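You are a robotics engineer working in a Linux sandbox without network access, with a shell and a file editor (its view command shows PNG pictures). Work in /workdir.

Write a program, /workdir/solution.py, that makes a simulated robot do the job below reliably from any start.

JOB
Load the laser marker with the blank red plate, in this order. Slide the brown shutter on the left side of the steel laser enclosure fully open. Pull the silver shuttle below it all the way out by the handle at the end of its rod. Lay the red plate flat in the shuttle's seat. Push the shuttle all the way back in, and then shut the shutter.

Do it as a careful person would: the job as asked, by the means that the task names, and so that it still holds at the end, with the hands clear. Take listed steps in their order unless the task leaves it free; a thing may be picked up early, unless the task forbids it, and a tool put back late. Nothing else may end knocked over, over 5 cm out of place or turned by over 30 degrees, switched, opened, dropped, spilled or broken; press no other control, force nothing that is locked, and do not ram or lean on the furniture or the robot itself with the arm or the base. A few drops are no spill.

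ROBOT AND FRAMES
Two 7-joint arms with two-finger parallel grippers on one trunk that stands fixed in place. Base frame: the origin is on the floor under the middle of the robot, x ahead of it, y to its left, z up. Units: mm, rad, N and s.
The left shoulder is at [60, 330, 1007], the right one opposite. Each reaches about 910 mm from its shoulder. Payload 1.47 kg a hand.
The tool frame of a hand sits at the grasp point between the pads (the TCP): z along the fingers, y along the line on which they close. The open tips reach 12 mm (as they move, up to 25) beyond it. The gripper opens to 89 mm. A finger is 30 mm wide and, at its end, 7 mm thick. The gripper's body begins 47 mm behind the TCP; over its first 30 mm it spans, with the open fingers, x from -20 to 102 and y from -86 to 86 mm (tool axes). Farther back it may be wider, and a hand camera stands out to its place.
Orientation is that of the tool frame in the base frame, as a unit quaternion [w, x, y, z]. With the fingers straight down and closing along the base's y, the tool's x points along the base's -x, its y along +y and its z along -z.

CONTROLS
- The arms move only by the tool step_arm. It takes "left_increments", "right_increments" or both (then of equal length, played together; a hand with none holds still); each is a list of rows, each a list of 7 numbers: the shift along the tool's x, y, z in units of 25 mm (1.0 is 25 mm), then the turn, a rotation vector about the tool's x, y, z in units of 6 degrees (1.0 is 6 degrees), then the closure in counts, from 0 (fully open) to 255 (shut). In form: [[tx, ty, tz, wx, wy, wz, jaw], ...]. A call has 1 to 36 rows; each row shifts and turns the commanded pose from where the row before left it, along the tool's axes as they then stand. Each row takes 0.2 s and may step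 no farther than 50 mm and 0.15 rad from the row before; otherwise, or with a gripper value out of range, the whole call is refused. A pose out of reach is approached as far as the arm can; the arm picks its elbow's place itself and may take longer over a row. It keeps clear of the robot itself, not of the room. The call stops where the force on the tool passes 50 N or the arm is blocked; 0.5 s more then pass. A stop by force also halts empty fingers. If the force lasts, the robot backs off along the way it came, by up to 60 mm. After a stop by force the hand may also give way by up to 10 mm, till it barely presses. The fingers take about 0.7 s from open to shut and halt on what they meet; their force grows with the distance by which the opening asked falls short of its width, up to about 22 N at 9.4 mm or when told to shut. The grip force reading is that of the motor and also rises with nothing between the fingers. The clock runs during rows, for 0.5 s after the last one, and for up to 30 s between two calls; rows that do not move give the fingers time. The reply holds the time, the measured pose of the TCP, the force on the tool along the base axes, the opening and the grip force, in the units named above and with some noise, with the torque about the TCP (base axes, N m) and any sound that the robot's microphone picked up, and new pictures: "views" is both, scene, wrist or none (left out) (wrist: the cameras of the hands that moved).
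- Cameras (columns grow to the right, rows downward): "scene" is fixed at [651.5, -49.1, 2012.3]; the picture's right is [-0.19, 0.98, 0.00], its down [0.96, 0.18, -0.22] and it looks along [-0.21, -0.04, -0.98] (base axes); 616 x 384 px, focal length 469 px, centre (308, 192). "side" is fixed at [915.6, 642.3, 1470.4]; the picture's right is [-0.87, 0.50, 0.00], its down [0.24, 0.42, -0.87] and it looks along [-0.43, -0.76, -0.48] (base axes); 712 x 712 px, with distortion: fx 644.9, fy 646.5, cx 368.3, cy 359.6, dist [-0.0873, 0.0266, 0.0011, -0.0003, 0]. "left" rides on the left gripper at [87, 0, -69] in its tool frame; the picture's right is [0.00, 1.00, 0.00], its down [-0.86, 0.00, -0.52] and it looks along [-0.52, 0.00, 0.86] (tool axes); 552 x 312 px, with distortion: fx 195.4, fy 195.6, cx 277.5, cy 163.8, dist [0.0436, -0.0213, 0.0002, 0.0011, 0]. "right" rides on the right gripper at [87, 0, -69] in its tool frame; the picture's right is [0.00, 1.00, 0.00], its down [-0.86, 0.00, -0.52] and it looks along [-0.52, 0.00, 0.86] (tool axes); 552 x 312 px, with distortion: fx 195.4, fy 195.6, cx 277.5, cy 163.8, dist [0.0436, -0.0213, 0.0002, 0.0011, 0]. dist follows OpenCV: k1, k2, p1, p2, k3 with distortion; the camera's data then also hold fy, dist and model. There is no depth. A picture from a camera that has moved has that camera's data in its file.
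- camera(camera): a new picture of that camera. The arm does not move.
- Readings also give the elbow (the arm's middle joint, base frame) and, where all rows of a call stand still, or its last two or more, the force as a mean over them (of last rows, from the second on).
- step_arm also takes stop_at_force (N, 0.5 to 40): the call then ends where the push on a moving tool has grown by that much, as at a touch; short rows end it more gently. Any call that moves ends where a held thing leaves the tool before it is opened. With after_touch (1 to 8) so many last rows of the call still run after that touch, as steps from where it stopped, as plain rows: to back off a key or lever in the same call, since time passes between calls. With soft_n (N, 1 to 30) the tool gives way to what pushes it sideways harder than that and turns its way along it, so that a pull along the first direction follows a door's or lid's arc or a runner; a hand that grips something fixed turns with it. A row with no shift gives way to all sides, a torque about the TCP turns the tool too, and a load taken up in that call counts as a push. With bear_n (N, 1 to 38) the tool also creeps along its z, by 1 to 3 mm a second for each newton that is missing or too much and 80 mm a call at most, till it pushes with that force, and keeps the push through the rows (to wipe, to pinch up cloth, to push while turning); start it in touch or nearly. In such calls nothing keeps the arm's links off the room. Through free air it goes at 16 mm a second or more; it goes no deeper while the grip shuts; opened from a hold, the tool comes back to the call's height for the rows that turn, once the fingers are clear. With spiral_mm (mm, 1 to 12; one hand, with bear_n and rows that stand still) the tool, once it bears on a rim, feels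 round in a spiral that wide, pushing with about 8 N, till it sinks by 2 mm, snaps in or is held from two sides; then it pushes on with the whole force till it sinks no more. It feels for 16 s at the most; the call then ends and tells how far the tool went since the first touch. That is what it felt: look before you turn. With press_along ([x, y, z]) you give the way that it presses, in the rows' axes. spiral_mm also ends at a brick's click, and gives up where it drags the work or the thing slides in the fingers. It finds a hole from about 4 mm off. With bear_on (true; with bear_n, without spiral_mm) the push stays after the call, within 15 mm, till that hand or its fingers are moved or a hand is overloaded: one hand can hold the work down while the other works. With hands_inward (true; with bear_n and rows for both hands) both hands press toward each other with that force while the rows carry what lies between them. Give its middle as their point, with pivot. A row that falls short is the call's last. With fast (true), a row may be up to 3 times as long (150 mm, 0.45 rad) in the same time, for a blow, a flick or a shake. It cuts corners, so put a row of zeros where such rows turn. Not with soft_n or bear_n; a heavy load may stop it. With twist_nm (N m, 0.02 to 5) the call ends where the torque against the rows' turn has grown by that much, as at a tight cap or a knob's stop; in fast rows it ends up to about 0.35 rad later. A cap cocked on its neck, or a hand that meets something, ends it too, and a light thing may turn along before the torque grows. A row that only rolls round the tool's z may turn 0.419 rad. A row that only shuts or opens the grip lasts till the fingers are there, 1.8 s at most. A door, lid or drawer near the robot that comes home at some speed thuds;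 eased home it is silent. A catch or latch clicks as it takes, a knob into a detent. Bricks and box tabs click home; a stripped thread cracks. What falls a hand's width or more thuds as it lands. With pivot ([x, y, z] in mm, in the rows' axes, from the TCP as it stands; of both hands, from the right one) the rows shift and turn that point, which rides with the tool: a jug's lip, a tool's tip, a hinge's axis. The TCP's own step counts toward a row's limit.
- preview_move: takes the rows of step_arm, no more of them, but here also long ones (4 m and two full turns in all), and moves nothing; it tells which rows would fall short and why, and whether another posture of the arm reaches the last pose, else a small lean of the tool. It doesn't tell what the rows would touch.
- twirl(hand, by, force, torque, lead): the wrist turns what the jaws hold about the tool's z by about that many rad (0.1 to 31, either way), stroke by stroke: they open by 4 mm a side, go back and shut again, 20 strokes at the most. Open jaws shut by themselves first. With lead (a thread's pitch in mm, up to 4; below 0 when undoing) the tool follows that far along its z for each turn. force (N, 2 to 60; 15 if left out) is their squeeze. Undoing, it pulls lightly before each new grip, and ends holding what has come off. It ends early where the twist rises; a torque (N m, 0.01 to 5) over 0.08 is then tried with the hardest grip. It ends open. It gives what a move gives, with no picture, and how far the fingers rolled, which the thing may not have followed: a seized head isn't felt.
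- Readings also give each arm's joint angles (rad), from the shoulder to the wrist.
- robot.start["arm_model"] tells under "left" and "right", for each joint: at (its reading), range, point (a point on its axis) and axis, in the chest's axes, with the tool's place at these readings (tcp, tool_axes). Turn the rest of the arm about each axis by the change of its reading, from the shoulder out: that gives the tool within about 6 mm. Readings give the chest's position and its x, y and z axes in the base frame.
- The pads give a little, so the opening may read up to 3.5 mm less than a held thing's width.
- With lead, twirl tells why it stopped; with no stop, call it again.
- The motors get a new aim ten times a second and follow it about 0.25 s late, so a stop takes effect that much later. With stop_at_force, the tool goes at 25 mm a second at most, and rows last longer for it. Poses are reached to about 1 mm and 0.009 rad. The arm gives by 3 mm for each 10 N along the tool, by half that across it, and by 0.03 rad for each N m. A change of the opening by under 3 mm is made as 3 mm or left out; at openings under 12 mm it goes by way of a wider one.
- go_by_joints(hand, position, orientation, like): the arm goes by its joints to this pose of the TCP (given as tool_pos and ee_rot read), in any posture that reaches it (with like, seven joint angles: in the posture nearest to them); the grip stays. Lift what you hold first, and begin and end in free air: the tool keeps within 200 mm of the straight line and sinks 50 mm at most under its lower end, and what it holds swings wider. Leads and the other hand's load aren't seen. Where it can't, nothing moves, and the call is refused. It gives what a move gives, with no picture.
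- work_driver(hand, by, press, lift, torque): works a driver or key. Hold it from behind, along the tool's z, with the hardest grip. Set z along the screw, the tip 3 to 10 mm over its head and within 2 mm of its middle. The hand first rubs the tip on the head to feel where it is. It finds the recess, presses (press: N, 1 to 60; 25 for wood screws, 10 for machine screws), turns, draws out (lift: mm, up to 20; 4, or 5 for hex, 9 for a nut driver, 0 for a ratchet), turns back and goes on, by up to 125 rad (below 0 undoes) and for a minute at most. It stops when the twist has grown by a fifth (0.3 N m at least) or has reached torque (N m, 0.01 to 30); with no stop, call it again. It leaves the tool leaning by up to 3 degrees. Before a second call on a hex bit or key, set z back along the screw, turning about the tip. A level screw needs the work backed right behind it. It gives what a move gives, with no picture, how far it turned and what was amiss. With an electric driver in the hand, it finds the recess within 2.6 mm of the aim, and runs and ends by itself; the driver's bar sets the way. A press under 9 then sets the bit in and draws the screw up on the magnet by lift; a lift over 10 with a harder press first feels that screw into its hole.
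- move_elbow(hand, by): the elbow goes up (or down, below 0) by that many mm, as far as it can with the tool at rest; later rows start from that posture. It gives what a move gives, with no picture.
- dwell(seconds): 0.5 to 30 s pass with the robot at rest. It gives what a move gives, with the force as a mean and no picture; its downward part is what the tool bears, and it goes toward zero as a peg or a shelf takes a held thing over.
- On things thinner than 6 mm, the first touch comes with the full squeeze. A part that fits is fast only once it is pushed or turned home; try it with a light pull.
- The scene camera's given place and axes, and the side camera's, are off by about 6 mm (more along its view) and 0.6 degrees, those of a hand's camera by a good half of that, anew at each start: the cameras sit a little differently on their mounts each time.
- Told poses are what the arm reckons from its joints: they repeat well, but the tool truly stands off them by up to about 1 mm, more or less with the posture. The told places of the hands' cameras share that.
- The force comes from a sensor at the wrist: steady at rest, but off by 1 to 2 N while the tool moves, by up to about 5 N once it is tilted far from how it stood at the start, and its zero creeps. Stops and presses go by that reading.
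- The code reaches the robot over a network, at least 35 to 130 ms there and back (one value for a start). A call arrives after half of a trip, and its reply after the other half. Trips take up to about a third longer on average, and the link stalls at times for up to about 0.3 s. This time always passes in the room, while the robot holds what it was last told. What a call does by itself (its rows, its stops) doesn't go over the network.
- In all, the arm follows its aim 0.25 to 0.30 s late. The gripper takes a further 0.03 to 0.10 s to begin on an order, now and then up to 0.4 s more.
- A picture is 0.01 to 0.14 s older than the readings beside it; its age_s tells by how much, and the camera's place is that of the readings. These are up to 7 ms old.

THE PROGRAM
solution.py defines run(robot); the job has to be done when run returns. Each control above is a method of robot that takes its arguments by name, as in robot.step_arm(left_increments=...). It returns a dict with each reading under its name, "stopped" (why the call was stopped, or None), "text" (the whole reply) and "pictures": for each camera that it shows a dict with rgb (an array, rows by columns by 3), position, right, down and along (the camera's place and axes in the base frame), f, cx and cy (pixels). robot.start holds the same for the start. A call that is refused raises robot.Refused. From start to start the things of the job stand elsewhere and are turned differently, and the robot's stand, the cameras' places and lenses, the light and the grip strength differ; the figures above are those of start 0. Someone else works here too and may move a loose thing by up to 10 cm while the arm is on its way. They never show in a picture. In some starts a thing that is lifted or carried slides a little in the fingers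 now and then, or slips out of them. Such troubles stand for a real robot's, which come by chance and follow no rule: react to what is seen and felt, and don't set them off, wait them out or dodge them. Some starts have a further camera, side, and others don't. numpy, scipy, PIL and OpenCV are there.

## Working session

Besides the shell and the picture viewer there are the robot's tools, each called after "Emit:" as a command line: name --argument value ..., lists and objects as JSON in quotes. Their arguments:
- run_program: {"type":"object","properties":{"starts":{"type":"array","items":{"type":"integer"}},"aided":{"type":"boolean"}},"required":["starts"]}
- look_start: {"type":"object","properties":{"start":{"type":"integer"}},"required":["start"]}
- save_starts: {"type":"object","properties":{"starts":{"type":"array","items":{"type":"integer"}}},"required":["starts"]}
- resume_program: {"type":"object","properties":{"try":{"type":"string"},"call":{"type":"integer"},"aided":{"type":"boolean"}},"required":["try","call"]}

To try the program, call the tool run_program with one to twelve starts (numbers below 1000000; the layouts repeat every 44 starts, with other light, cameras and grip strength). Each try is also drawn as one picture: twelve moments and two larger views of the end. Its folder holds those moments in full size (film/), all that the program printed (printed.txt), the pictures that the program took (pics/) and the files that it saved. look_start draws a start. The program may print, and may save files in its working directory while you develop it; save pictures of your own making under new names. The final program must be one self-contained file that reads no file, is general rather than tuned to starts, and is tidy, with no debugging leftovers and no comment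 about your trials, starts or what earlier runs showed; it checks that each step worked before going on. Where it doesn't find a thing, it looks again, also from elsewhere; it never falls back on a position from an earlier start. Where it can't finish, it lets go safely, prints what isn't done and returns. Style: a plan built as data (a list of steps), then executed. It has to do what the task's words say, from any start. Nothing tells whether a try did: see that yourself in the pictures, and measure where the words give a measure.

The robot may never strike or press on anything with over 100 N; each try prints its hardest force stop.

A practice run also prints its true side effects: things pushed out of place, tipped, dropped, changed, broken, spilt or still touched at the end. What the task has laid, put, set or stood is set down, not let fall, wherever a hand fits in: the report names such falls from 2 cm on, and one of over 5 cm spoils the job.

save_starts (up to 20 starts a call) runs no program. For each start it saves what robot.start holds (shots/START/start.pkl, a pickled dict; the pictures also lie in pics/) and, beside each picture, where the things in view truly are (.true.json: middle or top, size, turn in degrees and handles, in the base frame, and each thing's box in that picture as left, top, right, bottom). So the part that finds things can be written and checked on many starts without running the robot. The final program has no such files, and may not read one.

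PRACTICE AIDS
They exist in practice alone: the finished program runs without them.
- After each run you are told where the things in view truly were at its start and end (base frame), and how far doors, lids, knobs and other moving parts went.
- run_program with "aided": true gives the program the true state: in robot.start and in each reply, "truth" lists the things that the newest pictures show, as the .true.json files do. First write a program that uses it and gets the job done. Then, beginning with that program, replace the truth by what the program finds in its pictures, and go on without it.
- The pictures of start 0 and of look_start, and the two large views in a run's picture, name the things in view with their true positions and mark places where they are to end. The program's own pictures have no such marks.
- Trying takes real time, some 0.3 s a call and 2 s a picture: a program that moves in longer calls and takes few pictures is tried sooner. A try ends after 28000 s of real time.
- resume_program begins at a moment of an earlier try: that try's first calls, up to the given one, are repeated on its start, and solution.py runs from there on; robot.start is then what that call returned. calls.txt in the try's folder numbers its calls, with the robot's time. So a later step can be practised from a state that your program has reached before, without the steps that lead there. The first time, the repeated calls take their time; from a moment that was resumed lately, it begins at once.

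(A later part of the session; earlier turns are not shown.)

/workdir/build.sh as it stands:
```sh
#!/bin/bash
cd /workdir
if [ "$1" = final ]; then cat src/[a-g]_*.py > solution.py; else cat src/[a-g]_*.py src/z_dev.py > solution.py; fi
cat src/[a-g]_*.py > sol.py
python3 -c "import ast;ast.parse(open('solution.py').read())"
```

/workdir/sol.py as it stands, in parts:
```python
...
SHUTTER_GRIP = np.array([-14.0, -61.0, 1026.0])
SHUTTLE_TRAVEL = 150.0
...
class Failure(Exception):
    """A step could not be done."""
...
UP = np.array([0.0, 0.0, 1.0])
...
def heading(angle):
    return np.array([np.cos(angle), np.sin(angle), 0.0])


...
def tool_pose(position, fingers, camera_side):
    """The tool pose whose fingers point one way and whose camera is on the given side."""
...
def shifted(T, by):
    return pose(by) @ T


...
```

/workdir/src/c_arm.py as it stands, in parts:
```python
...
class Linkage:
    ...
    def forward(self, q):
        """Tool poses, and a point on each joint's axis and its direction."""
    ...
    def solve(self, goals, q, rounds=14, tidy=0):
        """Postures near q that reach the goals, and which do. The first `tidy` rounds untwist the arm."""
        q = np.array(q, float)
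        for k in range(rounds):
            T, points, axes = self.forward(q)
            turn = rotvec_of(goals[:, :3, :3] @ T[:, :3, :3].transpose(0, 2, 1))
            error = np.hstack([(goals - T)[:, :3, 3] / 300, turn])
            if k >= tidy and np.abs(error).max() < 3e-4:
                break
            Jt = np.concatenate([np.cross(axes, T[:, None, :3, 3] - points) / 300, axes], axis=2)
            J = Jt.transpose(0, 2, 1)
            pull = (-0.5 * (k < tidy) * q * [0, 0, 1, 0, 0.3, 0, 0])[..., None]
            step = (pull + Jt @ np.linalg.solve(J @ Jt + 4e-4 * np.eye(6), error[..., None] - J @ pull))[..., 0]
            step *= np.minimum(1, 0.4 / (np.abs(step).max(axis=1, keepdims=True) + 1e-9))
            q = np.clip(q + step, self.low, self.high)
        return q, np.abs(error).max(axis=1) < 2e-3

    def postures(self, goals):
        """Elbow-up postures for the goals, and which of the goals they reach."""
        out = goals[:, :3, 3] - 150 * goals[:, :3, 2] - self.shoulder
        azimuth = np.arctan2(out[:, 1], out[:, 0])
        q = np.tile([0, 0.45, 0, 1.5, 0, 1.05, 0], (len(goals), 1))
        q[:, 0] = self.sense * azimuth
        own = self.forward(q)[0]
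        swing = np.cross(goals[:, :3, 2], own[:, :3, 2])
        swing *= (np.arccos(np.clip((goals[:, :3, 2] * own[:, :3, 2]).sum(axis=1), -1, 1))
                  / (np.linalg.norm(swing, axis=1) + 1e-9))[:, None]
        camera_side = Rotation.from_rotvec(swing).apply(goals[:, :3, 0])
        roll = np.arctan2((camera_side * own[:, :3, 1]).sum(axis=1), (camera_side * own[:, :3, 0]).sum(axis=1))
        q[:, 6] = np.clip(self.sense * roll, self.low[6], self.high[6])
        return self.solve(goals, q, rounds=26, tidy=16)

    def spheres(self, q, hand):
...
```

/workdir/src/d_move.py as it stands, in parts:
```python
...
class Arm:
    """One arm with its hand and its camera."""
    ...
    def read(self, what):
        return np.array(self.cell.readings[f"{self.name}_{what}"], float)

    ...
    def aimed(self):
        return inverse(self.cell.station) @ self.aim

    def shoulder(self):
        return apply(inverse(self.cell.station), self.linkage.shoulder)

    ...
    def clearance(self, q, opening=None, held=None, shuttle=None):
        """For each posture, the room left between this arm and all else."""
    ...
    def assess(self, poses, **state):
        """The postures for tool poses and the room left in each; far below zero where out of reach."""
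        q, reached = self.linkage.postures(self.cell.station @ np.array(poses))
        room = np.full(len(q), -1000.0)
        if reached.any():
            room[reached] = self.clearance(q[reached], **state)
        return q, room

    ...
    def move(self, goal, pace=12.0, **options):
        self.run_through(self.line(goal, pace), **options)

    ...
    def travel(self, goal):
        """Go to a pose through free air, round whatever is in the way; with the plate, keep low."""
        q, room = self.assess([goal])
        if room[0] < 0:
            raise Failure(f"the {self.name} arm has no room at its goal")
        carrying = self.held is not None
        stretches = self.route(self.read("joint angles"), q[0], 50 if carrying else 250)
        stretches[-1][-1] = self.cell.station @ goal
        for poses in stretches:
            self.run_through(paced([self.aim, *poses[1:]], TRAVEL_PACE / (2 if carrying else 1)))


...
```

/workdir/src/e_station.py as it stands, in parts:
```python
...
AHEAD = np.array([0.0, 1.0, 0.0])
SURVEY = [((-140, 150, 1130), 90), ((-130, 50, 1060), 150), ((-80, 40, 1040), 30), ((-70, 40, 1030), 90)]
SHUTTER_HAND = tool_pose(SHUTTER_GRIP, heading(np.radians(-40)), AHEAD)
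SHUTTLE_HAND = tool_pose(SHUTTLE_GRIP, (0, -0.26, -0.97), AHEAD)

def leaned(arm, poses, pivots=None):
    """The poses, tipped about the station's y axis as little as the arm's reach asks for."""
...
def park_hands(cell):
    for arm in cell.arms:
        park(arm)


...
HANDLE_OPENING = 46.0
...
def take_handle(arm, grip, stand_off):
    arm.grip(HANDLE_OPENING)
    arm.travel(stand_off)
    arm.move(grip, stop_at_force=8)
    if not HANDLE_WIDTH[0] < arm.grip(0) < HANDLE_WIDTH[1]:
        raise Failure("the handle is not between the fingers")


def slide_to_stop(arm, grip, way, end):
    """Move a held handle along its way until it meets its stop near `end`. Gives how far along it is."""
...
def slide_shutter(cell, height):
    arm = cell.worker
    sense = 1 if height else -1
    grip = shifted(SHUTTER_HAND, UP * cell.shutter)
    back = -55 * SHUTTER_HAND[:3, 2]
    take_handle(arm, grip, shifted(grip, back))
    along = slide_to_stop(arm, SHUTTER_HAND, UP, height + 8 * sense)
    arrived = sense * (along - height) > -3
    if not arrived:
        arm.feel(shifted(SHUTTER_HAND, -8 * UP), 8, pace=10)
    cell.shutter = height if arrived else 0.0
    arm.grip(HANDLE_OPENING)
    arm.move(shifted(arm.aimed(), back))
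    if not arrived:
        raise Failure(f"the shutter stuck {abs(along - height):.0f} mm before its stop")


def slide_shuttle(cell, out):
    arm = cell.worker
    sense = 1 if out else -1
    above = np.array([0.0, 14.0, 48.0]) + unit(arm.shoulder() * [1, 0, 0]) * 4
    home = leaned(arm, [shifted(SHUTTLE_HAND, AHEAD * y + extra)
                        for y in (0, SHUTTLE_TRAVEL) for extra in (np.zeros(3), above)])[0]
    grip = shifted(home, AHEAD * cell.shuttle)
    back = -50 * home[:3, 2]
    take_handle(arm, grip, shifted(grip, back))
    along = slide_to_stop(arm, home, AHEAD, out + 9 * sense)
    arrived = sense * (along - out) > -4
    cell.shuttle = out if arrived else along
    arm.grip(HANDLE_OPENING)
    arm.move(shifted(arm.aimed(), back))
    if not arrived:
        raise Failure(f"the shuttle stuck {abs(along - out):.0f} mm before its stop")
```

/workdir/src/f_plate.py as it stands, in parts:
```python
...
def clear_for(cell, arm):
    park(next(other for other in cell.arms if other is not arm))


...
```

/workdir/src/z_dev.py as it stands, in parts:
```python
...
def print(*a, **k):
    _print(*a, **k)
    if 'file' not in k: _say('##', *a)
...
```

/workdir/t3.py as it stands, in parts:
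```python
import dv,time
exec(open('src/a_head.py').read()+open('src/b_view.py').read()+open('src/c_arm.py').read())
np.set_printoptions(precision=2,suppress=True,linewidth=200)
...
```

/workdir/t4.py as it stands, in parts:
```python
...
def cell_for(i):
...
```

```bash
chmod +x build.sh && ./build.sh && cat > t4.py <<'E'
import dv,time,sys
from sol import *
np.set_printoptions(precision=2,suppress=True,linewidth=200)
class R: pass
def cell_for(i):
    r=R(); r.start=dv.start(i); c=Cell(r); st=dv.station(i); c.station=pose([*st[:2],0],UP*st[2]); c.worker=c.arms[1]
    def call(control,**k):
        for a in c.arms:
            rows=k.get(a.name+'_increments')
            if rows:
                T=a.aim.copy(); q=a.read('joint angles')[None]
                for row in rows:
                    assert np.linalg.norm(row[:3])<=2 and np.linalg.norm(row[3:6])*6<8.59,row
                    T=T@pose(np.array(row[:3])*25,np.radians(row[3:6])*6); q,ok=a.linkage.solve(T[None],q,10,3)
                    if not ok[0]: print('   IKFAIL',q)
                c.readings.update({a.name+'_joint angles':q[0],a.name+'_tool_pos':T[:3,3],a.name+'_ee_rot':np.roll(Rotation.from_matrix(T[:3,:3]).as_quat(),1),a.name+'_width':a.opening or (50 if a.held is not None else 22)})
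                c.n+=1
        return {'stopped':None}
    c.call=call; c.n=0
    P=[inverse(c.station)@pose(np.add(t['centre'],[0,0,2]),UP*np.radians(t['yaw'])) for t in dv.things(i) if t['name']=='blank plate']
    c.plate=P[0]; c.blue_plate=P[1] if len(P)>1 else None
    return c
if __name__=='__main__':
  for i in map(int,sys.argv[1:]) if sys.argv[1:] else range(44):
    c=cell_for(i); a=c.worker; t=time.time(); out=[]
    try:
        clear_for(c,a)
        for p,az in SURVEY: a.travel(leaned(a,[tool_pose(p,-UP,heading(np.radians(az)))])[0])
        e=loading_effort(c,[c.plate]).min(); out.append('%.0f'%e)
        if not np.isfinite(e):
            o=relay_pinches(c); out.append([(x.name,g) for x,g in o[:1]])
            if o:
                x,g=o[0]; s=seen_from_end(c.plate,g[0]); sp=handover_spot(c,x,inverse(pinch_pose(c.plate,g))@s,s); out.append(None if sp is None else (sp[:2,3],round(np.degrees(bearing(sp[:,0])))))
        slide_shutter(c,100.); out.append(a.read('joint angles')); slide_shuttle(c,150.); out.append('%.0f'%np.degrees(np.arcsin(a.tool()[0,2]))); slide_shuttle(c,0.); slide_shutter(c,0.); park_hands(c)
    except Failure as e: out.append(e); import traceback; out.append(traceback.format_exc().split('\n')[1:-3:3])
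    print(i,c.n,'%.1fs'%(time.time()-t),*out)
E
python3 t4.py 2>&1 | cut -c1-400
```

```text
0 38 0.9s inf [('left', (1, 0, 0))] (array([-100.,  250.]), 60) [ 0.61  0.02  0.    2.13 -1.71  1.36  0.59] 11
1 38 0.4s 10 [ 0.18 -0.35  0.08  2.49 -1.91  1.05  0.67] -0
2 0 0.3s there is no free way for the left arm ['  File "/workdir/t4.py", line 27, in <module>', '  File "/workdir/sol.py", line 1022, in clear_for', '  File "/workdir/sol.py", line 658, in park', '  File "/workdir/sol.py", line 610, in travel']
3 38 0.8s inf [('left', (1, 0, 0))] (array([-60., 250.]), -60) [ 0.46  0.08 -0.02  2.06 -1.81  1.21  0.61] 17
4 38 0.8s inf [('left', (1, 30, -32))] (array([ 60., 290.]), -90) [ 0.37 -0.46  0.12  2.59 -1.74  1.22  0.6 ] -0
5 38 0.7s inf [('right', (-1, 20, -18))] (array([-100.,  210.]), 30) [ 0.46  0.08 -0.02  2.06 -1.81  1.21  0.61] 17
6 38 0.5s inf [] [ 0.46  0.08 -0.02  2.06 -1.81  1.21  0.61] 17
7 39 0.4s 15 [ 0.18 -0.35  0.08  2.49 -1.91  1.05  0.67] -0
8 38 0.8s inf [('left', (-1, 0, 0))] (array([-60., 290.]), -60) [ 0.48 -0.07  0.03  2.22 -1.78  1.26  0.62] 6
   IKFAIL [[ 0.45  0.86 -0.05  0.58 -0.21  1.8  -1.19]]
   IKFAIL [[ 0.45  0.86 -0.05  0.58 -0.21  1.8  -1.19]]
   IKFAIL [[ 0.45  0.86 -0.05  0.58 -0.21  1.8  -1.19]]
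9 38 0.7s inf [('left', (-1, -20, 18))] (array([-20., 290.]), 120) [ 0.33 -0.14  0.04  2.29 -1.86  1.16  0.65] -0
10 38 0.4s 25 [ 0.37 -0.46  0.12  2.59 -1.74  1.22  0.6 ] -0
11 38 0.7s inf [('left', (1, 50, 0))] (array([ 20., 250.]), -30) [ 0.51 -0.21  0.07  2.37 -1.73  1.32  0.61] -0
   IKFAIL [[ 0.45  0.87 -0.05  0.58 -0.21  1.81 -1.19]]
   IKFAIL [[ 0.45  0.87 -0.05  0.58 -0.21  1.81 -1.19]]
   IKFAIL [[ 0.45  0.87 -0.05  0.58 -0.21  1.81 -1.19]]
12 38 0.4s 28 [ 0.33 -0.13  0.04  2.29 -1.86  1.16  0.65] -0
13 38 0.4s 8 [ 0.51 -0.21  0.07  2.37 -1.73  1.32  0.61] -0
14 39 1.0s inf [('right', (-1, 10, -18))] (array([ 60., 370.]), 60) [ 0.02 -0.59  0.08  2.66 -1.99  0.88  0.68] -0
15 38 0.4s 8 [ 0.18 -0.18  0.05  2.33 -1.95  1.04  0.69] -0
16 40 0.6s inf [] [ 0.61  0.02  0.    2.13 -1.71  1.36  0.59] 11
17 38 0.8s inf [('left', (1, 0, 0))] (array([-60., 290.]), 60) [ 0.48 -0.07  0.03  2.22 -1.78  1.26  0.62] 6
18 38 0.7s inf [('right', (1, 50, -32))] (array([-20., 250.]), -60) [ 0.19 -0.02  0.01  2.16 -1.97  1.02  0.68] 6
19 38 0.4s 7 [ 0.33 -0.14  0.04  2.29 -1.86  1.16  0.65] -0
20 38 0.4s 10 [ 0.33 -0.14  0.04  2.29 -1.86  1.16  0.65] -0
21 38 0.5s 7 [ 0.33  0.02  0.    2.12 -1.89  1.12  0.64] 11
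22 38 0.8s inf [('left', (1, 0, 0))] (array([-20., 290.]), -90) [ 0.5  -0.21  0.07  2.37 -1.73  1.31  0.61] -0
23 38 0.7s inf [('left', (1, -10, 18))] (array([-100.,  250.]), 90) [ 0.46  0.08 -0.02  2.06 -1.81  1.21  0.61] 17
24 0 0.3s there is no free way for the left arm ['  File "/workdir/t4.py", line 27, in <module>', '  File "/workdir/sol.py", line 1022, in clear_for', '  File "/workdir/sol.py", line 658, in park', '  File "/workdir/sol.py", line 610, in travel']
25 38 0.9s inf [('right', (1, 0, 0))] (array([ 60., 210.]), 90) [ 0.18 -0.36  0.08  2.49 -1.91  1.05  0.67] 0
26 38 0.9s inf [('left', (-1, 0, 0))] (array([-20., 410.]), 90) [ 0.37 -0.46  0.12  2.59 -1.74  1.22  0.6 ] -0
   IKFAIL [[-2.93 -1.87  1.15  2.82 -0.48 -1.19  0.45]]
   IKFAIL [[-2.93 -1.9   1.19  2.83 -0.45 -1.19  0.47]]
   IKFAIL [[-2.93 -1.9   1.24  2.84 -0.41 -1.17  0.46]]
   IKFAIL [[-2.9  -1.9   1.29  2.85 -0.36 -1.16  0.45]]
   IKFAIL [[-2.88 -1.9   1.34  2.86 -0.32 -1.14  0.44]]
   IKFAIL [[-2.86 -1.9   1.39  2.87 -0.27 -1.12  0.42]]
   IKFAIL [[-2.86 -1.9   1.39  2.87 -0.27 -1.12  0.42]]
   IKFAIL [[-2.86 -1.9   1.39  2.87 -0.27 -1.12  0.42]]
   IKFAIL [[-2.82 -1.9   1.39  2.91 -0.28 -1.12  0.42]]
   IKFAIL [[-2.77 -1.9   1.39  2.94 -0.29 -1.12  0.41]]
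   IKFAIL [[-2.73 -1.9   1.39  2.98 -0.31 -1.11  0.41]]
   IKFAIL [[-2.68 -1.9   1.39  3.01 -0.33 -1.1   0.41]]
   IKFAIL [[-2.63 -1.9   1.39  3.04 -0.35 -1.08  0.41]]
   IKFAIL [[-2.68 -1.9   1.28  3.03 -0.45 -1.14  0.43]]
   IKFAIL [[-2.77 -1.9   1.07  3.   -0.63 -1.25  0.47]]
   IKFAIL [[-2.88 -1.9   0.89  2.96 -0.77 -1.36  0.51]]
   IKFAIL [[-2.93 -1.86  0.75  2.91 -0.88 -1.41  0.51]]
   IKFAIL [[-2.93 -1.8   0.64  2.87 -0.99 -1.4   0.48]]
   IKFAIL [[-2.93 -1.75  0.55  2.81 -1.09 -1.39  0.49]]
   IKFAIL [[-2.93 -1.72  0.46  2.75 -1.17 -1.36  0.52]]
   IKFAIL [[-2.93 -1.69  0.38  2.67 -1.26 -1.33  0.57]]
   IKFAIL [[-2.93 -1.68  0.35  2.63 -1.3  -1.31  0.6 ]]
   IKFAIL [[-2.93 -1.73  0.34  2.67 -1.26 -1.29  0.59]]
   IKFAIL [[-2.93 -1.84  0.34  2.74 -1.19 -1.23  0.6 ]]
   IKFAIL [[-2.9  -1.9   0.35  2.79 -1.16 -1.12  0.65]]
   IKFAIL [[-2.77 -1.9   0.39  2.8  -1.23 -0.91  0.75]]
   IKFAIL [[-2.57 -1.9   0.47  2.73 -1.48 -0.65  0.98]]
   IKFAIL [[-2.63 -1.9   0.43  2.56 -1.8  -0.68  1.34]]
   IKFAIL [[-2.88 -1.9   0.26  2.45 -1.83 -0.95  1.44]]
   IKFAIL [[-2.93 -1.9   0.21  2.33 -1.91 -1.08  1.49]]
   IKFAIL [[-2.93 -1.82  0.2   2.23 -1.97 -1.17  1.51]]
   IKFAIL [[-2.93 -1.72  0.2   2.14 -2.02 -1.25  1.5 ]]
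   IKFAIL [[-2.93 -1.63  0.2   2.06 -2.05 -1.34  1.48]]
   IKFAIL [[-2.93 -1.53  0.21  1.98 -2.08 -1.42  1.45]]
   IKFAIL [[-2.93 -1.45  0.23  1.91 -2.1  -1.49  1.42]]
   IKFAIL [[-2.92 -1.36  0.26  1.83 -2.14 -1.54  1.39]]
   IKFAIL [[-2.86 -1.25  0.32  1.75 -2.21 -1.54  1.39]]
   IKFAIL [[-2.8  -1.15  0.38  1.67 -2.28 -1.54  1.4 ]]
   IKFAIL [[-2.74 -1.05  0.43  1.59 -2.35 -1.54  1.41]]
   IKFAIL [[-2.7  -0.95  0.5   1.51 -2.42 -1.54  1.42]]
   IKFAIL [[-2.66 -0.85  0.56  1.43 -2.48 -1.54  1.42]]
   IKFAIL [[-2.63 -0.75  0.63  1.34 -2.54 -1.54  1.43]]
   IKFAIL [[-2.62 -0.65  0.72  1.25 -2.6  -1.54  1.44]]
   IKFAIL [[-2.65 -0.55  0.82  1.13 -2.65 -1.54  1.43]]
   IKFAIL [[-2.78 -0.46  0.99  0.95 -2.66 -1.54  1.43]]
   IKFAIL [[-2.93 -0.4   1.35  0.58 -2.28 -1.54  1.68]]
   IKFAIL [[-2.93 -0.54  1.97  0.58 -1.47 -1.54  2.87]]
   IKFAIL [[-2.93 -0.58  2.03  0.58 -1.7  -1.54  2.93]]
   IKFAIL [[-2.93 -0.59  2.08  0.58 -1.66 -1.54  2.93]]
   IKFAIL [[-2.93 -0.59  2.12  0.58 -1.63 -1.54  2.93]]
   IKFAIL [[-2.93 -0.6   2.15  0.58 -1.62 -1.54  2.93]]
27 37 1.0s inf [('right', (1, -10, -32))] (array([ 60., 170.]), 60) [-0.99 -0.84 -0.11  2.79 -2.31  0.59  0.74] -0
28 38 0.7s inf [('right', (-1, 40, -18))] (array([-60., 170.]), -60) [ 0.34  0.17 -0.05  1.94 -1.89  1.07  0.62] 22
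29 38 0.5s 22 [ 0.51 -0.21  0.07  2.37 -1.73  1.32  0.61] -0
30 38 0.7s inf [('left', (1, 40, 0))] (array([-60., 210.]), -30) [ 0.46  0.08 -0.02  2.06 -1.81  1.21  0.61] 17
31 39 0.4s 19 [ 0.37 -0.46  0.12  2.59 -1.74  1.21  0.6 ] -0
32 38 0.8s inf [('left', (-1, 30, -18))] (array([-20., 210.]), -30) [ 0.61  0.02  0.    2.13 -1.71  1.36  0.59] 11
33 38 0.6s inf [('left', (-1, 20, -18))] (array([-100.,  250.]), -60) [ 0.37 -0.46  0.12  2.59 -1.74  1.21  0.6 ] -0
34 38 0.5s 28 [ 0.46  0.08 -0.02  2.06 -1.81  1.21  0.61] 17
35 38 0.4s 35 [ 0.51 -0.21  0.07  2.37 -1.73  1.32  0.61] -0
36 38 0.8s inf [('right', (1, 0, 0))] (array([ 20., 210.]), -60) [ 0.33 -0.14  0.04  2.29 -1.86  1.16  0.65] -0
37 39 1.1s inf [('right', (-1, 0, 18))] (array([ 20., 210.]), 120) [ 0.37 -0.46  0.12  2.59 -1.74  1.22  0.6 ] -0
38 38 0.8s inf [('left', (1, 0, 18))] (array([-20., 290.]), 90) [ 0.5  -0.21  0.07  2.37 -1.73  1.32  0.61] -0
39 0 0.3s there is no free way for the left arm ['  File "/workdir/t4.py", line 27, in <module>', '  File "/workdir/sol.py", line 1022, in clear_for', '  File "/workdir/sol.py", line 658, in park', '  File "/workdir/sol.py", line 610, in travel']
40 38 0.7s inf [('right', (-1, -20, 0))] (array([ 60., 210.]), -90) [ 0.37 -0.46  0.12  2.59 -1.74  1.22  0.6 ] -0
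41 40 0.6s 9 [ 0.02 -0.59  0.08  2.66 -1.99  0.88  0.68] 0
42 40 0.9s inf [('right', (-1, 0, 0))] (array([-20., 210.]), -60) [ 0.61  0.02  0.    2.13 -1.71  1.36  0.59] 11
43 39 0.6s 30 [ 0.33 -0.14  0.04  2.29 -1.86  1.16  0.65] -0
```

```bash
cd /workdir && python3 - <<'E'
s=open('src/c_arm.py').read()
s=s.replace('''        q = np.array(q, float)
        for k in range(rounds):''','''        q = np.array(q, float)
        low, high = np.minimum(self.low, q), np.maximum(self.high, q)
        for k in range(rounds):''').replace("q = np.clip(q + step, self.low, self.high)","q = np.clip(q + step, low, high)")
open('src/c_arm.py','w').write(s)
s=open('src/e_station.py').read()
s=s.replace("(0, -0.26, -0.97), AHEAD)","(0, -0.12, -1), AHEAD)")
a=s.index('def slide_shuttle')
s=s[:a]+'''def slide_shuttle(cell, out):
    arm = cell.worker
    sense = 1 if out else -1
    inward = np.array([0.0, 45.0 * sense, 26.0])
    home = leaned(arm, [SHUTTLE_HAND, shifted(SHUTTLE_HAND, AHEAD * (SHUTTLE_TRAVEL + 9))])[0]
    grip = shifted(home, AHEAD * cell.shuttle)
    take_handle(arm, grip, shifted(grip, inward))
    along = slide_to_stop(arm, home, AHEAD, out + 9 * sense)
    arrived = sense * (along - out) > -4
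    cell.shuttle = out if arrived else along
    arm.grip(HANDLE_OPENING)
    arm.move(shifted(arm.aimed(), inward * [1, -1, 1]))
    if not arrived:
        raise Failure(f"the shuttle stuck {abs(along - out):.0f} mm before its stop")


'''
open('src/e_station.py','w').write(s)
E
./build.sh; python3 t4.py 0 2 3 9 12 24 28 39 | cut -c1-300; cat > t5.py <<'E'
from t4 import *
c=cell_for(27); a=c.worker
print(a.shoulder(),a.read('joint angles'))
old=Arm.route
def route(s,q0,q1,rise):
    r=old(s,q0,q1,rise); print(q0,q1,len(r),s.clearance([q0,q1])); return r
Arm.route=route
clear_for(c,a)
for p,az in SURVEY: a.travel(leaned(a,[tool_pose(p,-UP,heading(np.radians(az)))])[0])
slide_shutter(c,100.);slide_shuttle(c,150.);slide_shuttle(c,0.); slide_shutter(c,0.); park_hands(c)
E
python3 t5.py | grep -v IKFAIL
```

```text
0 38 0.9s inf [('left', (1, 0, 0))] (array([-100.,  250.]), 60) [ 0.61  0.02  0.    2.13 -1.71  1.36  0.59] 2
2 38 0.5s 14 [ 0.5  -0.21  0.07  2.37 -1.73  1.31  0.61] 0
3 36 0.7s inf [('left', (1, 0, 0))] (array([-60., 250.]), -60) [ 0.46  0.08 -0.02  2.06 -1.81  1.21  0.61] 8
9 38 0.8s inf [('left', (-1, -20, 18))] (array([-20., 290.]), 120) [ 0.33 -0.14  0.04  2.29 -1.86  1.16  0.65] 0
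12 38 0.5s 28 [ 0.33 -0.13  0.04  2.29 -1.86  1.16  0.65] 0
24 38 0.4s 12 [ 0.37 -0.46  0.12  2.59 -1.74  1.21  0.6 ] 0
28 36 0.6s inf [('right', (-1, 40, -18))] (array([-60., 170.]), -60) [ 0.34  0.17 -0.05  1.94 -1.89  1.07  0.62] 14
39 38 0.4s 18 [ 0.37 -0.46  0.12  2.59 -1.74  1.21  0.6 ] -0
[-435.61  149.89 1006.8 ] [ 0.98 -0.53 -0.16  1.32 -0.11  2.34 -2.38]
[ 0.61  0.47  0.18  0.62 -0.09  2.06 -2.42] [-0.87 -0.37  0.    1.39 -0.    2.12  1.57] 1 [229.77 417.8 ]
[ 0.98 -0.53 -0.16  1.32 -0.11  2.34 -2.38] [-0.79 -0.58 -0.    2.1  -0.    1.63 -1.57] 1 [166.45 169.5 ]
[-0.78 -0.58 -0.    2.1  -0.    1.63 -1.57] [-1.1  -0.54 -0.    2.27 -0.    1.41 -2.93] 1 [169.5  69.5]
[-1.04 -0.54 -0.05  2.27 -0.03  1.41 -2.91] [-1.09 -0.36 -0.    2.19 -0.    1.31 -0.82] 1 [69.5  44.32]
[-1.1  -0.36  0.01  2.19  0.01  1.31 -0.83] [-1.08 -0.33 -0.    2.19 -0.    1.28 -1.86] 1 [44.32 31.35]
[-1.07 -0.33 -0.    2.19 -0.    1.28 -1.86] [-1.04 -0.61  0.02  2.95 -2.52  0.86  1.15] 1 [36.53  6.8 ]
[-0.97 -0.84 -0.13  2.79 -2.31  0.6   0.73] [-0.97 -0.12  0.    2.05 -0.13  1.19 -1.7 ] 2 [20.65 23.02]
[-0.81 -0.14  0.    2.07 -0.13  1.21 -1.54] [-0.83 -0.14  0.    2.07 -0.13  1.21 -1.57] 1 [16.66 23.58]
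[-0.99 -0.11  0.01  2.04 -0.13  1.19 -1.72] [-2.37 -1.21  0.92  2.98 -0.42 -0.79 -0.37] 2 [16.22 24.06]
[-2.63 -1.9   1.39  3.04 -0.35 -1.08  0.41] [-0.87 -0.37 -0.    1.39 -0.    2.12 -1.57] 2 [-72.18 173.98]
```

```bash
cd /workdir && cat > t5.py <<'E'
from t4 import *
for i in (27,14,4,0,28):
  c=cell_for(i); a=c.worker; clear_for(c,a)
  for az in (-20,-30,-40,-48):
    H=tool_pose(SHUTTER_GRIP, heading(np.radians(az)), AHEAD); out=[]
    for h in (0,100):
        c.shutter=h
        for back in (0,50):
            q,room=a.assess([shifted(H,UP*h-back*H[:3,2])],opening=46); out+=[q[0,[0,2,3,4,5]],'%.0f'%room[0]]
    print(i,az,*out)
E
python3 t5.py
```

```text
27 -20 [-1.05 -0.35  2.81 -0.25 -1.48] -0 [ 0.32 -1.51  3.03  0.03 -1.34] -4 [-1.22 -0.19  2.82 -0.31 -1.04] -0 [-0.96 -0.46  2.99 -0.29 -0.96] 19
27 -30 [-1.22  0.04  2.83  0.13 -1.47] 2 [-1.2   0.05  2.99  0.16 -1.54] -1000 [-1.23  0.07  2.83  0.17 -1.03] -1 [-1.28  0.15  3.    0.2  -0.99] 19
27 -40 [-1.11  0.01  2.78 -2.64  0.89] 7 [-1.05  0.02  2.93 -2.53  0.87] 4 [-2.67  1.09  2.81 -0.39 -0.9 ] -2 [-2.4   0.94  2.97 -0.42 -0.8 ] 20
27 -48 [-1.04  0.04  2.76 -2.38  1.  ] 4 [-0.95  0.07  2.9  -2.23  1.02] -0 [-1.09  0.02  2.64 -2.24  0.73] -3 [-1.03  0.06  2.77 -2.08  0.75] 21
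14 -20 [-0.25  0.12  2.72  0.22 -1.42] -0 [-1.9   1.56  2.92 -0.01 -1.33] -4 [-0.23  0.12  2.72  0.27 -1.04] -0 [-0.3   0.23  2.88  0.32 -1.03] 19
14 -30 [-0.1   0.02  2.68 -2.58  0.93] 4 [-0.04  0.03  2.83 -2.48  0.94] -1 [-0.09 -0.04  2.55 -2.45  0.65] -1 [-0.04 -0.03  2.69 -2.33  0.66] 19
14 -40 [-0.    0.03  2.64 -2.28  1.07] 7 [ 0.1   0.06  2.76 -2.15  1.12] 4 [-0.07  0.05  2.54 -2.15  0.84] -2 [ 0.01  0.08  2.66 -2.02  0.89] 20
14 -48 [ 0.09  0.03  2.58 -2.07  1.19] 4 [ 0.22  0.05  2.67 -1.94  1.27] -0 [ 0.01  0.07  2.5  -1.96  1.02] -3 [ 0.12  0.1   2.59 -1.84  1.12] 21
4 -20 [ 0.12  0.02  2.72 -2.52  0.95] -0 [ 0.19  0.05  2.87 -2.4   0.95] -4 [ 0.11 -0.03  2.59 -2.39  0.67] -0 [ 0.17 -0.01  2.74 -2.25  0.68] 19
4 -30 [ 0.22  0.04  2.68 -2.22  1.09] 4 [ 0.34  0.07  2.8  -2.08  1.15] -1 [ 0.14  0.06  2.58 -2.09  0.87] -1 [ 0.23  0.1   2.69 -1.95  0.93] 19
4 -40 [ 0.33  0.03  2.59 -1.98  1.26] 7 [ 0.48  0.05  2.67 -1.84  1.35] 4 [ 0.25  0.08  2.52 -1.88  1.11] -2 [ 0.39  0.1   2.59 -1.76  1.22] 20
4 -48 [ 0.42  0.01  2.5  -1.81  1.38] 4 [ 0.56  0.02  2.55 -1.69  1.48] -0 [ 0.34  0.06  2.44 -1.75  1.29] -3 [ 0.49  0.07  2.48 -1.65  1.42] 21
0 -20 [ 0.38 -0.02  2.32 -2.29  1.03] -0 [ 0.45  0.    2.46 -2.21  1.1 ] -4 [ 0.31  0.01  2.24 -2.17  0.86] -0 [ 0.38  0.04  2.37 -2.09  0.92] 19
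0 -30 [ 0.48 -0.05  2.24 -2.05  1.17] 4 [ 0.57 -0.02  2.34 -1.96  1.25] -1 [ 0.41 -0.    2.18 -1.96  1.06] -1 [ 0.5   0.02  2.28 -1.88  1.15] 19
0 -40 [ 0.57 -0.08  2.13 -1.84  1.3 ] 7 [ 0.67 -0.06  2.19 -1.76  1.39] 4 [ 0.52 -0.03  2.07 -1.79  1.25] -3 [ 0.62 -0.01  2.13 -1.72  1.35] 20
0 -48 [ 0.63 -0.1   2.02 -1.69  1.4 ] 4 [ 0.73 -0.09  2.05 -1.62  1.49] -0 [ 0.58 -0.06  1.96 -1.67  1.39] -3 [ 0.69 -0.05  1.99 -1.61  1.49] 21
28 -20 [ 0.13 -0.06  2.   -2.55  0.82] -0 [ 0.17 -0.04  2.18 -2.52  0.89] -4 [ 0.07 -0.02  1.9  -2.43  0.63] -0 [ 0.11 -0.01  2.08 -2.39  0.69] 19
28 -30 [ 0.23 -0.1   1.95 -2.27  0.93] 4 [ 0.28 -0.07  2.11 -2.23  1.01] -1 [ 0.17 -0.06  1.88 -2.15  0.8 ] -1 [ 0.22 -0.03  2.04 -2.12  0.88] 19
28 -40 [ 0.33 -0.14  1.87 -2.02  1.05] 7 [ 0.39 -0.11  2.   -1.98  1.14] 4 [ 0.28 -0.1   1.81 -1.94  0.97] -3 [ 0.34 -0.06  1.94 -1.9   1.07] 20
28 -48 [ 0.39 -0.17  1.77 -1.84  1.15] 4 [ 0.47 -0.14  1.87 -1.8   1.24] -0 [ 0.35 -0.13  1.72 -1.79  1.11] -3 [ 0.43 -0.1   1.82 -1.76  1.21] 21
```

```bash
cd /workdir && python3 - <<'E'
s=open('src/c_arm.py').read()
a=s.index('    def postures'); b=s.index('        own = self.forward(q)[0]')
s=s[:a]+'''    def postures(self, goals, forearm_roll=0.0):
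        """Elbow-up postures for the goals, and which of the goals they reach."""
        out = goals[:, :3, 3] - 150 * goals[:, :3, 2] - self.shoulder
        bend = np.interp(np.linalg.norm(out, axis=1), (300, 700), (2.5, 1.0))
        q = np.zeros((len(goals), 7))
        q[:, 0], q[:, 1], q[:, 3] = self.sense * np.arctan2(out[:, 1], out[:, 0]), 1.6 - 0.8 * bend, bend
        q[:, 4], q[:, 5] = forearm_roll, 1.1
'''+s[b:]
s=s.replace('''        return self.solve(goals, q, rounds=26, tidy=16)
''','''        q, reached = self.solve(goals, q, rounds=26, tidy=16)
        return q, reached & (np.abs(q[:, 2]) < 0.6)
''')
open('src/c_arm.py','w').write(s)
s=open('src/d_move.py').read()
a=s.index('        q, room = self.assess([goal])'); b=s.index("        carrying = self.held")
s=s[:a]+'''        for forearm_roll in (0.0, 2.0, -2.0):
            q, reached = self.linkage.postures((self.cell.station @ goal)[None], forearm_roll)
            if reached[0] and self.clearance(q)[0] > 0:
                break
        else:
            raise Failure(f"the {self.name} arm has no room at its goal")
'''+s[b:]
open('src/d_move.py','w').write(s)
s=open('src/e_station.py').read()
s=s.replace("back = -55 * SHUTTER_HAND[:3, 2]","back = -50 * SHUTTER_HAND[:3, 2] + 10 * UP")
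open('src/e_station.py','w').write(s)
E
./build.sh; python3 t4.py | cut -c1-200 | grep -v "^[0-9]* [0-9]* [0-9.]*s [0-9]* \[" | head -60
```

```text
0 37 0.9s inf [('left', (1, 0, 0))] (array([-100.,  250.]), 60) [ 0.6   0.01  0.01  2.12 -1.71  1.34  0.57] 2
3 36 0.7s inf [('left', (1, 0, 0))] (array([-60., 250.]), -60) [ 0.45  0.07 -0.02  2.04 -1.81  1.2   0.59] 8
4 37 0.8s inf [('left', (1, 30, -32))] (array([ 60., 290.]), -90) [ 0.35 -0.47  0.12  2.57 -1.74  1.19  0.58] -0
5 36 0.7s inf [('right', (-1, 20, -18))] (array([-100.,  210.]), 30) [ 0.45  0.07 -0.02  2.04 -1.81  1.2   0.59] 8
6 36 0.5s inf [] [ 0.45  0.07 -0.02  2.04 -1.81  1.2   0.59] 8
8 37 0.8s inf [('left', (-1, 0, 0))] (array([-60., 290.]), -60) [ 0.46 -0.07  0.03  2.2  -1.78  1.25  0.59] 0
9 37 0.7s inf [('left', (-1, -20, 18))] (array([-20., 290.]), 120) [ 0.32 -0.14  0.04  2.27 -1.86  1.14  0.62] 0
11 37 0.7s inf [('left', (1, 50, 0))] (array([ 20., 250.]), -30) [ 0.49 -0.22  0.07  2.35 -1.73  1.3   0.59] 0
14 38 1.0s inf [('right', (-1, 10, -18))] (array([ 60., 370.]), 60) [ 0.   -0.58  0.08  2.63 -1.99  0.86  0.66] 0
16 39 0.6s inf [] [ 0.6   0.01  0.01  2.12 -1.71  1.34  0.57] 2
17 37 0.8s inf [('left', (1, 0, 0))] (array([-60., 290.]), 60) [ 0.46 -0.07  0.03  2.21 -1.78  1.25  0.6 ] -0
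18 37 0.7s inf [('right', (1, 50, -32))] (array([-20., 250.]), -60) [ 0.18 -0.03  0.01  2.14 -1.97  1.    0.66] 0
22 37 0.8s inf [('left', (1, 0, 0))] (array([-20., 290.]), -90) [ 0.49 -0.22  0.07  2.35 -1.73  1.3   0.59] 0
23 36 0.7s inf [('left', (1, -10, 18))] (array([-100.,  250.]), 90) [ 0.45  0.07 -0.02  2.04 -1.81  1.2   0.59] 8
25 37 0.9s inf [('right', (1, 0, 0))] (array([ 60., 210.]), 90) [ 0.17 -0.36  0.08  2.47 -1.91  1.03  0.65] 0
26 37 0.9s inf [('left', (-1, 0, 0))] (array([-20., 410.]), 90) [ 0.35 -0.47  0.12  2.57 -1.74  1.19  0.57] 0
27 36 0.9s inf [('right', (1, -10, -32))] (array([ 60., 170.]), 60) [-0.99 -0.82 -0.12  2.76 -2.3   0.57  0.72] -0
28 36 0.6s inf [('right', (-1, 40, -18))] (array([-60., 170.]), -60) [ 0.33  0.16 -0.05  1.92 -1.89  1.06  0.6 ] 14
30 36 0.6s inf [('left', (1, 40, 0))] (array([-60., 210.]), -30) [ 0.45  0.07 -0.02  2.04 -1.81  1.2   0.59] 8
32 37 0.8s inf [('left', (-1, 30, -18))] (array([-20., 210.]), -30) [ 0.6   0.01  0.01  2.12 -1.71  1.34  0.57] 2
33 37 0.6s inf [('left', (-1, 20, -18))] (array([-100.,  250.]), -60) [ 0.35 -0.47  0.12  2.57 -1.74  1.19  0.58] 0
36 37 0.8s inf [('right', (1, 0, 0))] (array([ 20., 210.]), -60) [ 0.32 -0.14  0.04  2.27 -1.86  1.14  0.62] 0
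37 38 1.1s inf [('right', (-1, 0, 18))] (array([ 20., 210.]), 120) [ 0.35 -0.47  0.12  2.57 -1.74  1.19  0.57] 0
38 37 0.8s inf [('left', (1, 0, 18))] (array([-20., 290.]), 90) [ 0.49 -0.22  0.07  2.36 -1.73  1.3   0.59] -0
40 37 0.7s inf [('right', (-1, -20, 0))] (array([ 60., 210.]), -90) [ 0.35 -0.47  0.12  2.57 -1.74  1.19  0.58] 0
42 39 0.9s inf [('right', (-1, 0, 0))] (array([-20., 210.]), -60) [ 0.6   0.01  0.01  2.12 -1.71  1.34  0.57] 2
```

Emit:
run_program --starts '[2,5]' --aided true

```text
start 2: the program ran to its end; ended at 143 s after 69 calls; force stops 0; side effects: none; picture: runs/009_start2/film.png
truly, at the start (base frame, mm): laser shutter middle [614.0, -331.0, 999.0], slid to -0.0 (shut 0.0, open 100.0); marking shuttle middle [611.0, -384.0, 948.0], slid to 0.0 (shut 0.0, open 150.0); blank plate middle [520.0, -105.0, 901.0], turned 173.0 degrees; blank plate middle [610.0, 159.0, 901.0], turned -90.0 degrees; electric screwdriver middle [875.0, -19.0, 1102.0], turned -90.0 degrees
truly, at the end (base frame, mm): laser shutter middle [614.0, -331.0, 999.0], slid to -0.0 (shut 0.0, open 100.0); marking shuttle middle [611.0, -384.0, 948.0], slid to -0.0 (shut 0.0, open 150.0); blank plate middle [609.0, -419.0, 955.0], turned 90.0 degrees; shuttle seat top [611.0, -420.0, 954.0], turned -90.0 degrees
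truly, parts that move: laser shutter slides from 0 (shut) to 100 (open) mm: -0 at the start, -0 to 100 on the way, -0 at the end; marking shuttle slides from 0 (shut) to 150 (open) mm: 0 at the start, 0 to 150 on the way, -0 at the end
spot the laser marker
take the hands out of each other's way
measure the laser marker's place
bring the red plate within reach
clear
slide the shutter open
pull the shuttle out
lay the red plate in the seat
push the shuttle in
shut the shutter
take the hands clear

start 5: the program crashed; ended at 35 s after 16 calls; force stops 0; side effects: none; picture: runs/009_start5/film.png
truly, at the start (base frame, mm): laser shutter middle [714.0, -331.0, 999.0], slid to -0.0 (shut 0.0, open 100.0); marking shuttle middle [711.0, -384.0, 948.0], slid to 0.0 (shut 0.0, open 150.0); blank plate middle [792.0, -60.0, 901.0], turned -149.0 degrees; blank plate middle [664.0, 190.0, 901.0], turned -90.0 degrees
truly, at the end (base frame, mm): laser shutter middle [714.0, -331.0, 999.0], slid to -0.0 (shut 0.0, open 100.0); marking shuttle middle [711.0, -384.0, 948.0], slid to 0.0 (shut 0.0, open 150.0); blank plate middle [861.0, -50.0, 901.0], turned -151.0 degrees; blank plate middle [664.0, 190.0, 901.0], turned -90.0 degrees; electric screwdriver middle [975.0, -19.0, 1102.0], turned -90.0 degrees
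truly, parts that move: laser shutter slides from 0 (shut) to 100 (open) mm: -0 at the start, -0 to -0 on the way, -0 at the end; marking shuttle slides from 0 (shut) to 150 (open) mm: 0 at the start, 0 to 0 on the way, 0 at the end
spot the laser marker
take the hands out of each other's way
measure the laser marker's place
bring the red plate within reach
Traceback (most recent call last):
  File "solution.py", line 1176, in run
    try: _run(robot)
         ~~~~^^^^^^^
  File "solution.py", line 1123, in run
    action(cell, *arguments)
    ~~~~~~^^^^^^^^^^^^^^^^^^
  File "solution.py", line 1042, in bring_plate_near
    pick_plate(cell, arm, grip)
    ~~~~~~~~~~^^^^^^^^^^^^^^^^^
  File "solution.py", line 1169, in pick_plate
    _say('    pick', arm.name, grip, _p(cell.plate), 'blue', _p(cell.blue_plate)); return _pick(cell, arm, grip)
                                                                                          ~~~~~^^^^^^^^^^^^^^^^^
  File "solution.py", line 938, in pick_plate
    goal = come_down_on(cell, arm, lambda plate: pinch_pose(plate, grip))
  File "solution.py", line 919, in come_down_on
    raise Failure("the plate is not where it was")
<run_path>.Failure: the plate is not where it was
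```

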